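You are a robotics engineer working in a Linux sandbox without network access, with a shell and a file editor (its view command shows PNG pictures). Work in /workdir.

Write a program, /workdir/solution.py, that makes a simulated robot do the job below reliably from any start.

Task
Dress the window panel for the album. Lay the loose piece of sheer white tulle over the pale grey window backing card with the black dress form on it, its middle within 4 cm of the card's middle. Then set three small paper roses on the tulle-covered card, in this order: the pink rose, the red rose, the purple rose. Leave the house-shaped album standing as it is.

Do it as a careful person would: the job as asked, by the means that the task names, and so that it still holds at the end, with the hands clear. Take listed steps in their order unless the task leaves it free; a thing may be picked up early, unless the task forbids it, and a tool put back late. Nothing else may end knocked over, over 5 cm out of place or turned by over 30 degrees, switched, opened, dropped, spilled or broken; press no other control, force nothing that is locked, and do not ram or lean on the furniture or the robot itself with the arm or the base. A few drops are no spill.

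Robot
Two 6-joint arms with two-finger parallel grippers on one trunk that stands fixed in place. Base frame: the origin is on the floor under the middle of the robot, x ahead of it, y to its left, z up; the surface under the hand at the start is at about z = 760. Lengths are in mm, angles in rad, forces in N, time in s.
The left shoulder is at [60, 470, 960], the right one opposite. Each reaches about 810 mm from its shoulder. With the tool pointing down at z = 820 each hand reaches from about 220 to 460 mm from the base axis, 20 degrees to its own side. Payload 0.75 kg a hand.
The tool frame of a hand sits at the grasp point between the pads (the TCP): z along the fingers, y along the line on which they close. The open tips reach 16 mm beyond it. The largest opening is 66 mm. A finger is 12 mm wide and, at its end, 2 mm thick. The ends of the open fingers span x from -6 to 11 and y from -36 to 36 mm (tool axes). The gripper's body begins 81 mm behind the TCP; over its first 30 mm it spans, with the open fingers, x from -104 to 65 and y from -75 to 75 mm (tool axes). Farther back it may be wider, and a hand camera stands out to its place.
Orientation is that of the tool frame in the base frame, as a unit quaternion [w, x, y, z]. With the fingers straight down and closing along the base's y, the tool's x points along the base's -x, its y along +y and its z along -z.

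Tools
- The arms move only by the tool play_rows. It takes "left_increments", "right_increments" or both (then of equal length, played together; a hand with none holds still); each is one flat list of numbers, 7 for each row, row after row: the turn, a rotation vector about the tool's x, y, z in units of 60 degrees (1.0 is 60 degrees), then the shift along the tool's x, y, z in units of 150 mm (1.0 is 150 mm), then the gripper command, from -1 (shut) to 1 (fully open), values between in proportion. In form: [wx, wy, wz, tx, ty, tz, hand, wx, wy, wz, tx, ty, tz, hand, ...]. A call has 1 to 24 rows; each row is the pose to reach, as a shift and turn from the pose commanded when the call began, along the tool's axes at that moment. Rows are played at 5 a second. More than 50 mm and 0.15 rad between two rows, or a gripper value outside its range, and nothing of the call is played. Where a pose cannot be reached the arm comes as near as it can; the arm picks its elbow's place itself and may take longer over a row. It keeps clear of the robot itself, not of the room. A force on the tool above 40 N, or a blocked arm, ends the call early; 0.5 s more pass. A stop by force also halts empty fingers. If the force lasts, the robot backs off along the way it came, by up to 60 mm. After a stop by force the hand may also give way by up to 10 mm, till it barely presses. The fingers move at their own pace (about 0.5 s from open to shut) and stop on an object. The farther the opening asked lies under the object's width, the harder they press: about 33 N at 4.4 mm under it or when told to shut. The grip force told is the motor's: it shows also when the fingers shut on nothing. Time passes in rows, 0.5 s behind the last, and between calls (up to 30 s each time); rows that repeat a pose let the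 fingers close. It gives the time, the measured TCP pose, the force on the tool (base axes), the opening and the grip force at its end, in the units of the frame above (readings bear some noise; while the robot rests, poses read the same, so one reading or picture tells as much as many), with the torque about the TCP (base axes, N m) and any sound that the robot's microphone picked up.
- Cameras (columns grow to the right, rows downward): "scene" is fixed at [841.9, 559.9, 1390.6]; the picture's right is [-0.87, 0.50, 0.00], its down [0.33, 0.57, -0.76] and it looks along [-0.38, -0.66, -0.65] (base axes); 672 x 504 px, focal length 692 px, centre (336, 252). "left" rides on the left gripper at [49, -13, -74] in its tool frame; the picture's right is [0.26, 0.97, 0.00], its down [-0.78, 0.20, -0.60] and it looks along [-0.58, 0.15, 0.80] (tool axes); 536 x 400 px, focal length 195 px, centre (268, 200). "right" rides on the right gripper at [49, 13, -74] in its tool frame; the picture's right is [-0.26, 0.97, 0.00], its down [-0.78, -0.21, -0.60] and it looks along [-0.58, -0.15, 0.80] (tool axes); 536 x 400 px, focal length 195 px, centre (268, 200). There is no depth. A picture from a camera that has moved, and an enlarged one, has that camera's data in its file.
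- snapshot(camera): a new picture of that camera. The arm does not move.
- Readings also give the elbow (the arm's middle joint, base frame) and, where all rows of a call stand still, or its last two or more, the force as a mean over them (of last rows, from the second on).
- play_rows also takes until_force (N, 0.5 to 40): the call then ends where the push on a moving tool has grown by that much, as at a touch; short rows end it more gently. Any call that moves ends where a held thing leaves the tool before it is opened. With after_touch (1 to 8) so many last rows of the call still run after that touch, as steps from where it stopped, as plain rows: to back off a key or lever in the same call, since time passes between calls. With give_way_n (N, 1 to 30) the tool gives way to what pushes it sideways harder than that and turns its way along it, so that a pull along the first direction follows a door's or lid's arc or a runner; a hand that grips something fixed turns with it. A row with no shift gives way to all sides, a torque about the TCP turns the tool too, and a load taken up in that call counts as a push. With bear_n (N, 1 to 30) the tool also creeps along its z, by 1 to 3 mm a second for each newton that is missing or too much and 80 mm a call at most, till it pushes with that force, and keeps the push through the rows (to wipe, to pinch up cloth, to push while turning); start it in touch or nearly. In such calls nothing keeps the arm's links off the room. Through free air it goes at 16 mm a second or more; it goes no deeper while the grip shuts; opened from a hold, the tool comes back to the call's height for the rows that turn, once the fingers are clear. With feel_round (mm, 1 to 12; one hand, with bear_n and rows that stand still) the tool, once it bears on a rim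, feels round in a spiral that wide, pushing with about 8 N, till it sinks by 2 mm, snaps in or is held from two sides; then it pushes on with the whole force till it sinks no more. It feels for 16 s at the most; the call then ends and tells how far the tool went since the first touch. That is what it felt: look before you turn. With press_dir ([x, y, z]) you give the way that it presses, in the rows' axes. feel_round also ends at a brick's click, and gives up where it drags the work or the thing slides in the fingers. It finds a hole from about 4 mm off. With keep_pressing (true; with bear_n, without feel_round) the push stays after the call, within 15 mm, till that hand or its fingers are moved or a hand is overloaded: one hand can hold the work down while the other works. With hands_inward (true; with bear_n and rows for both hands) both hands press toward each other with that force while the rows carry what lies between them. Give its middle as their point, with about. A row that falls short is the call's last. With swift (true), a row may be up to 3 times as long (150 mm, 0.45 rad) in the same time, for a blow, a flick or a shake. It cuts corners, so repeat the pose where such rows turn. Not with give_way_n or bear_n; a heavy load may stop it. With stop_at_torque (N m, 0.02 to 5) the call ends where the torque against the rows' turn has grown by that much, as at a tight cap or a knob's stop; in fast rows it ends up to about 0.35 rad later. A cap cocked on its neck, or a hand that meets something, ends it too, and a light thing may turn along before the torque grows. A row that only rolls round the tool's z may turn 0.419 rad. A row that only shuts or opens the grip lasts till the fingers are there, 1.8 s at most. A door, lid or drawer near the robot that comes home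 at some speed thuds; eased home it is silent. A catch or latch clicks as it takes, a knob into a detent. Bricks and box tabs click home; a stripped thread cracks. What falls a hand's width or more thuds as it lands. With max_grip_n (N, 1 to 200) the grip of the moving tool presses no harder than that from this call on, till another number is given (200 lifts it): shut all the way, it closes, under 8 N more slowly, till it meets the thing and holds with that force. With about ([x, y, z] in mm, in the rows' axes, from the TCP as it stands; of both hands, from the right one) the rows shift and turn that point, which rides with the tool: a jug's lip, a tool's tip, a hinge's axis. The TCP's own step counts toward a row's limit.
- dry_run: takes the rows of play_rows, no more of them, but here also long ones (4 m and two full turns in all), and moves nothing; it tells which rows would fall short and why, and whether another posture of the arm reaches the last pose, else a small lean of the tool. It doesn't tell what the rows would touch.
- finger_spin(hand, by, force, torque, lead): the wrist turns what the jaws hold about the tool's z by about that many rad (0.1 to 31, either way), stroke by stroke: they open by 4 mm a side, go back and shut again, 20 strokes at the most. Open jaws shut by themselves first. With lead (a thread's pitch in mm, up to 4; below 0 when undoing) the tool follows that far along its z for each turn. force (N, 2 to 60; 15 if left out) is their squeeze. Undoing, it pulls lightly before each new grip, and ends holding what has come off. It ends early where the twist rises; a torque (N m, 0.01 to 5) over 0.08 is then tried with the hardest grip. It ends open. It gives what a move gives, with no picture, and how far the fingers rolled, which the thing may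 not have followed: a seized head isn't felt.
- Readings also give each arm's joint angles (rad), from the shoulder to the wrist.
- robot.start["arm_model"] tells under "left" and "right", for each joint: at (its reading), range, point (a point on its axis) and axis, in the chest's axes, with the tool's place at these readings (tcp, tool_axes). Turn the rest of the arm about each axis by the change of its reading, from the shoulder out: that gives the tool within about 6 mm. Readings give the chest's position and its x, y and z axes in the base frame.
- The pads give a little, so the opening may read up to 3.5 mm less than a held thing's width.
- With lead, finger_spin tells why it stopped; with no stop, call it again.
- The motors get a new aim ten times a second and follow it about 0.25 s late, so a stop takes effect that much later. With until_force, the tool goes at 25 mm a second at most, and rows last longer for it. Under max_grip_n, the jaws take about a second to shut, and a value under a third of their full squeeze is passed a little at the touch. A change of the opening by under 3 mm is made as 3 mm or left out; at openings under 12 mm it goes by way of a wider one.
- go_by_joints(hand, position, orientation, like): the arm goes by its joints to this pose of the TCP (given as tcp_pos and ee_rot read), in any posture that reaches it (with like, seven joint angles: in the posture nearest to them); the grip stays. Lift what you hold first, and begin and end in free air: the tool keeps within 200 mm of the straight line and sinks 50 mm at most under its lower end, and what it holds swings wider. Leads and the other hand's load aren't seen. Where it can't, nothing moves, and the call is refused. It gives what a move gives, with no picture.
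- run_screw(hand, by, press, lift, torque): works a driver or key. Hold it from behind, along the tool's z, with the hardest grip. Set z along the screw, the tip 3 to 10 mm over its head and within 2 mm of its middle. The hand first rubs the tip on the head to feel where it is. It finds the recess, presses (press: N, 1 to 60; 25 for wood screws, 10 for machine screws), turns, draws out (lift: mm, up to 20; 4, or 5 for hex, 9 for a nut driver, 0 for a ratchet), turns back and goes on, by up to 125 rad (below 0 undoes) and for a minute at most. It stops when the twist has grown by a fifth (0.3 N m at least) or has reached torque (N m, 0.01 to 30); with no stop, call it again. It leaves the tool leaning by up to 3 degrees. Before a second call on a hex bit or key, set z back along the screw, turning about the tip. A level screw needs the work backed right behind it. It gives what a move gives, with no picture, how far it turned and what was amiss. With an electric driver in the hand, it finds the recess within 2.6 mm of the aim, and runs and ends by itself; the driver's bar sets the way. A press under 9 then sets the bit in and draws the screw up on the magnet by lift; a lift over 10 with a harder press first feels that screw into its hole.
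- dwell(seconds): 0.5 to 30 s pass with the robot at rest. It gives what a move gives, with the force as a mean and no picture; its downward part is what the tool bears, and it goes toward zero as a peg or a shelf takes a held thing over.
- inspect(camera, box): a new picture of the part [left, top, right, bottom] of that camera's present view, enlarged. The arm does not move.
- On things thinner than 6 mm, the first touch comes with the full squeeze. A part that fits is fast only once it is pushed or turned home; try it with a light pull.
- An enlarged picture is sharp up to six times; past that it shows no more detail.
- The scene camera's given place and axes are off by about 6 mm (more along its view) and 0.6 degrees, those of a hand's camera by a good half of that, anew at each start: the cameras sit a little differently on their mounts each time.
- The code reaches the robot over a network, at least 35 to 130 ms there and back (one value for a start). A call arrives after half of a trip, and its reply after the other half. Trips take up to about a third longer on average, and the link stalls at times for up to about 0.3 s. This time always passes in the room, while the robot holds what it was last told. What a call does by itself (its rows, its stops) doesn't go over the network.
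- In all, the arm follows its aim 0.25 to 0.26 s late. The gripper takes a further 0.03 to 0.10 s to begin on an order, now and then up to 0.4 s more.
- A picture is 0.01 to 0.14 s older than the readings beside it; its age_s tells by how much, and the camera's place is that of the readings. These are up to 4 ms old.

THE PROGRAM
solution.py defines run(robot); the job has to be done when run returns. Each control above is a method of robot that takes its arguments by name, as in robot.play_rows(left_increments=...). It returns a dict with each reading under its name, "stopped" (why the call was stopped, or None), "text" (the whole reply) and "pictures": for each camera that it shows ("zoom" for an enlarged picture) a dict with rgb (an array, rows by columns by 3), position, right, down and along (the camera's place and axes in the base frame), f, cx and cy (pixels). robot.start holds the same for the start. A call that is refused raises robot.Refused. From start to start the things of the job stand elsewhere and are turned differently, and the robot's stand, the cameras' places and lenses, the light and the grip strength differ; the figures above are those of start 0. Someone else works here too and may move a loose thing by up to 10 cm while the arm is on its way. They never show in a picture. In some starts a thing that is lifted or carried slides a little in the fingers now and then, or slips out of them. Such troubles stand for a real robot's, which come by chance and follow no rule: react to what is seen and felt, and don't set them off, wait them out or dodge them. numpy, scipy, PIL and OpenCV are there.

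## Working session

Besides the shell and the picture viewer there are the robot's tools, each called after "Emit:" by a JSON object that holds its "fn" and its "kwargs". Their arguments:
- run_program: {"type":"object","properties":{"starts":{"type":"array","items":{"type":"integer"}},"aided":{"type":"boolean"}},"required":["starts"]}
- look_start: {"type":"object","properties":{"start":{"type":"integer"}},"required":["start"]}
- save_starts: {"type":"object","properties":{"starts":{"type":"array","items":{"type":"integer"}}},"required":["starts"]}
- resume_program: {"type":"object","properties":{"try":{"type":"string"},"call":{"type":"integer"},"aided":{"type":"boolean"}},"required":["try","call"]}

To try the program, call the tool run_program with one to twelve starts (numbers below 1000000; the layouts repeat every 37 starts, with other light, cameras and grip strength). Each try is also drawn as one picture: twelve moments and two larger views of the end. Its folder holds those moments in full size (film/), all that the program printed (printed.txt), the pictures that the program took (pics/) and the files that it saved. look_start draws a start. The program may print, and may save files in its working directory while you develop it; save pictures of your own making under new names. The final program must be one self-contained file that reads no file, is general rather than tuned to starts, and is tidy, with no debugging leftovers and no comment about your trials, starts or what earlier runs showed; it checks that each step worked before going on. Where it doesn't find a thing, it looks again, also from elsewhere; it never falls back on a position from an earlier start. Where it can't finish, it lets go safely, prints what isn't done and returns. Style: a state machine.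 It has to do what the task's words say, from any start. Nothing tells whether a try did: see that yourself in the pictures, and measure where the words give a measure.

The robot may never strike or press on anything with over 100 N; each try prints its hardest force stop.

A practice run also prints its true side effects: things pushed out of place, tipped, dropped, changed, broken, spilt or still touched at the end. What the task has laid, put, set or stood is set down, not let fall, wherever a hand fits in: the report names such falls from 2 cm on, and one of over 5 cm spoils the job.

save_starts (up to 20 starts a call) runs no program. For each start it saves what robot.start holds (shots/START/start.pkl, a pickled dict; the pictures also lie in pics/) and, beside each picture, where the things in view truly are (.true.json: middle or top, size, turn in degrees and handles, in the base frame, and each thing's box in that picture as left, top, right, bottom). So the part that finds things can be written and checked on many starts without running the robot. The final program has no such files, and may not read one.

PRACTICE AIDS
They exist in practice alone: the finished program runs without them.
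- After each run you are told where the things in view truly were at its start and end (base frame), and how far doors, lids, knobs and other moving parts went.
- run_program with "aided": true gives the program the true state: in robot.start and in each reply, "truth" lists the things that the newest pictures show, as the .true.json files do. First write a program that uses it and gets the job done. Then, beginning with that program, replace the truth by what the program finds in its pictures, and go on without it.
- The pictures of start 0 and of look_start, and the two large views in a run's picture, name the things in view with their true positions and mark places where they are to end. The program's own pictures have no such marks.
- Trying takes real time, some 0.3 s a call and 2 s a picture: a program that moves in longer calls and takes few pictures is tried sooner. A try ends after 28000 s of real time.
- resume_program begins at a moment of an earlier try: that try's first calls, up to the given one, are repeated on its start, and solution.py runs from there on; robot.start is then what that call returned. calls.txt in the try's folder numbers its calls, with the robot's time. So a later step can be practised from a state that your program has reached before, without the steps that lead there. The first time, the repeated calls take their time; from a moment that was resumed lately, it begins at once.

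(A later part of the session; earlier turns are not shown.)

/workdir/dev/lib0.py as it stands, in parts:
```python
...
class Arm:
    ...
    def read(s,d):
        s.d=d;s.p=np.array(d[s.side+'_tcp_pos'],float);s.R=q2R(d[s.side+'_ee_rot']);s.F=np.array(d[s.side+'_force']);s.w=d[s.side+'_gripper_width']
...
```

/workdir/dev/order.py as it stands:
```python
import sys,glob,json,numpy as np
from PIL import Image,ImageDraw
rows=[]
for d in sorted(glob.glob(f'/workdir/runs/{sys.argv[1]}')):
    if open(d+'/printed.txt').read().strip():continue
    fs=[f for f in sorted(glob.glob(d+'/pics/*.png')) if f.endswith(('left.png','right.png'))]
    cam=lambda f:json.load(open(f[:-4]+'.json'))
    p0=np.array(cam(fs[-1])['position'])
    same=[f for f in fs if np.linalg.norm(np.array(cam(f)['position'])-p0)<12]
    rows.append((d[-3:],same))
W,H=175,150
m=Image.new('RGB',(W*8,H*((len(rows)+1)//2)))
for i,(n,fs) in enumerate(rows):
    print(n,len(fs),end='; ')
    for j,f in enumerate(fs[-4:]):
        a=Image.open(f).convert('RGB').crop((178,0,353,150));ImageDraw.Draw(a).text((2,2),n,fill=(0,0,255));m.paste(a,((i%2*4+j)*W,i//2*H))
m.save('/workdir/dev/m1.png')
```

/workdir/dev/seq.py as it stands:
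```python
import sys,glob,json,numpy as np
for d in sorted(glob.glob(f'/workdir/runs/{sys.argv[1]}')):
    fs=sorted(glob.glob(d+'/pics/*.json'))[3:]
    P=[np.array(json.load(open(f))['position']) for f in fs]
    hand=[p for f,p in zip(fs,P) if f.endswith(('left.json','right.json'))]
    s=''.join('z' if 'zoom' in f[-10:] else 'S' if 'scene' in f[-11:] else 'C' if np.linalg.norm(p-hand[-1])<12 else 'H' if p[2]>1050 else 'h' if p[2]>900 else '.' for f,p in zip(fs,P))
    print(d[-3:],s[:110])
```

```bash
cd /workdir && cmp solution.py /tmp/solution_052.py && echo same; cat runs/052*/printed.txt; python dev/order.py '052*'; echo; python dev/seq.py '052*' | cut -c1-260; grep -v 'play_rows$\|snapshot$\|inspect$' runs/052_start199/calls.txt | cut -c1-250
```

```text
same
191 5; 192 5; 193 5; 194 6; 195 5; 196 5; 197 5; 198 5; 199 5; 200 5; 201 5; 202 5; 
191 SHHHHHHHHzhhh.CzShz.z.zCzSHH....Cz..Cz..Cz
192 SHHHHHHHHzhhhhCzShz.z.zCzSHHH..Cz..Cz..Cz
193 SHHHHHHHHzhhhhCzShz.zhz.z.zCzSHHH..Cz..Cz..Cz
194 SHHHHHHHHzChhhCzShz.z.zCzSHHh.Cz..Cz..Cz
195 SHHHHHHHHzhhhhCzShz.z.zCzSHHh.Cz..Cz..SHh.Cz
196 SHHHHHHHHzhhhhCzShz.z.zCzSHH..Cz..Czh.Cz
197 SHHHHHHHHzhhhhCzShz.z.zCzSHHh.Czh.Cz..Cz
198 SHHHHHHHHzhhhhCzShz.z.zCzSHHH..Cz..Czh.Cz
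199 SHHHHHHHHzhhhhCzShz.z.zCzSHH..Cz..hh.....Czh.Cz
200 SHHHHHHHHzhhhhCzShz.z.zCzSHHh.SHh.Czh.Cz..Cz
201 SHHHHHHHHzhhhhCzShz.z.zCzSHHHHHHHHHHHHh...Cz..Cz..Cz
202 SHHHHHHHHzhhh.CzShz.z.zCzSHHh.Cz....Cz..Cz
```

View /workdir/dev/m1.png

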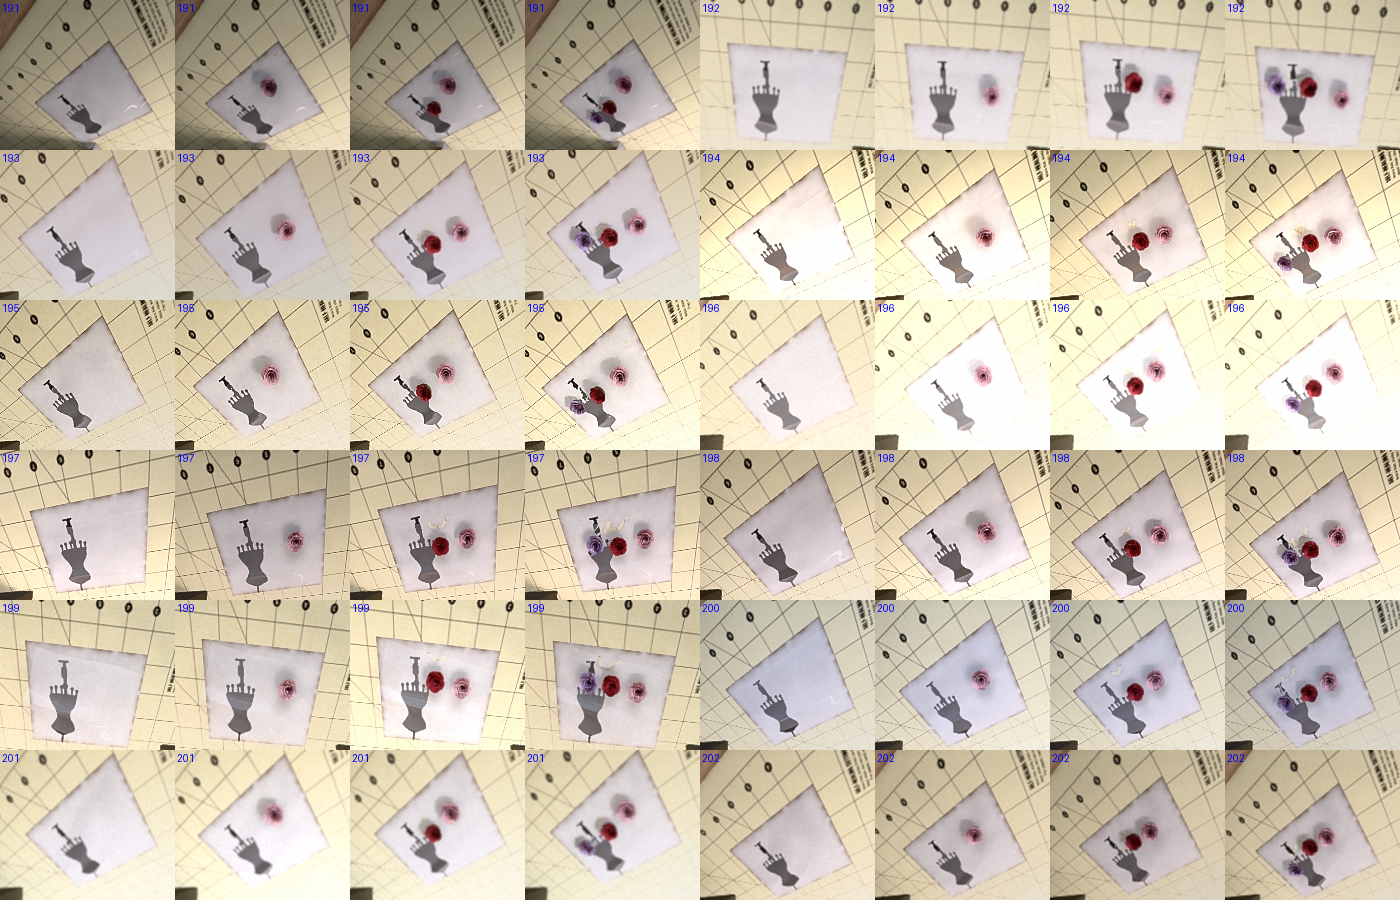

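```bash
cd /workdir && cmp solution.py /tmp/solution_052.py && echo same && wc -l solution.py && python3 -c "import ast;ast.parse(open('solution.py').read());print('ok')" && grep -nE "open\(|truth|pickle|imwrite|\.save\(" solution.py | head
```

```text
same
1532 solution.py
ok
```

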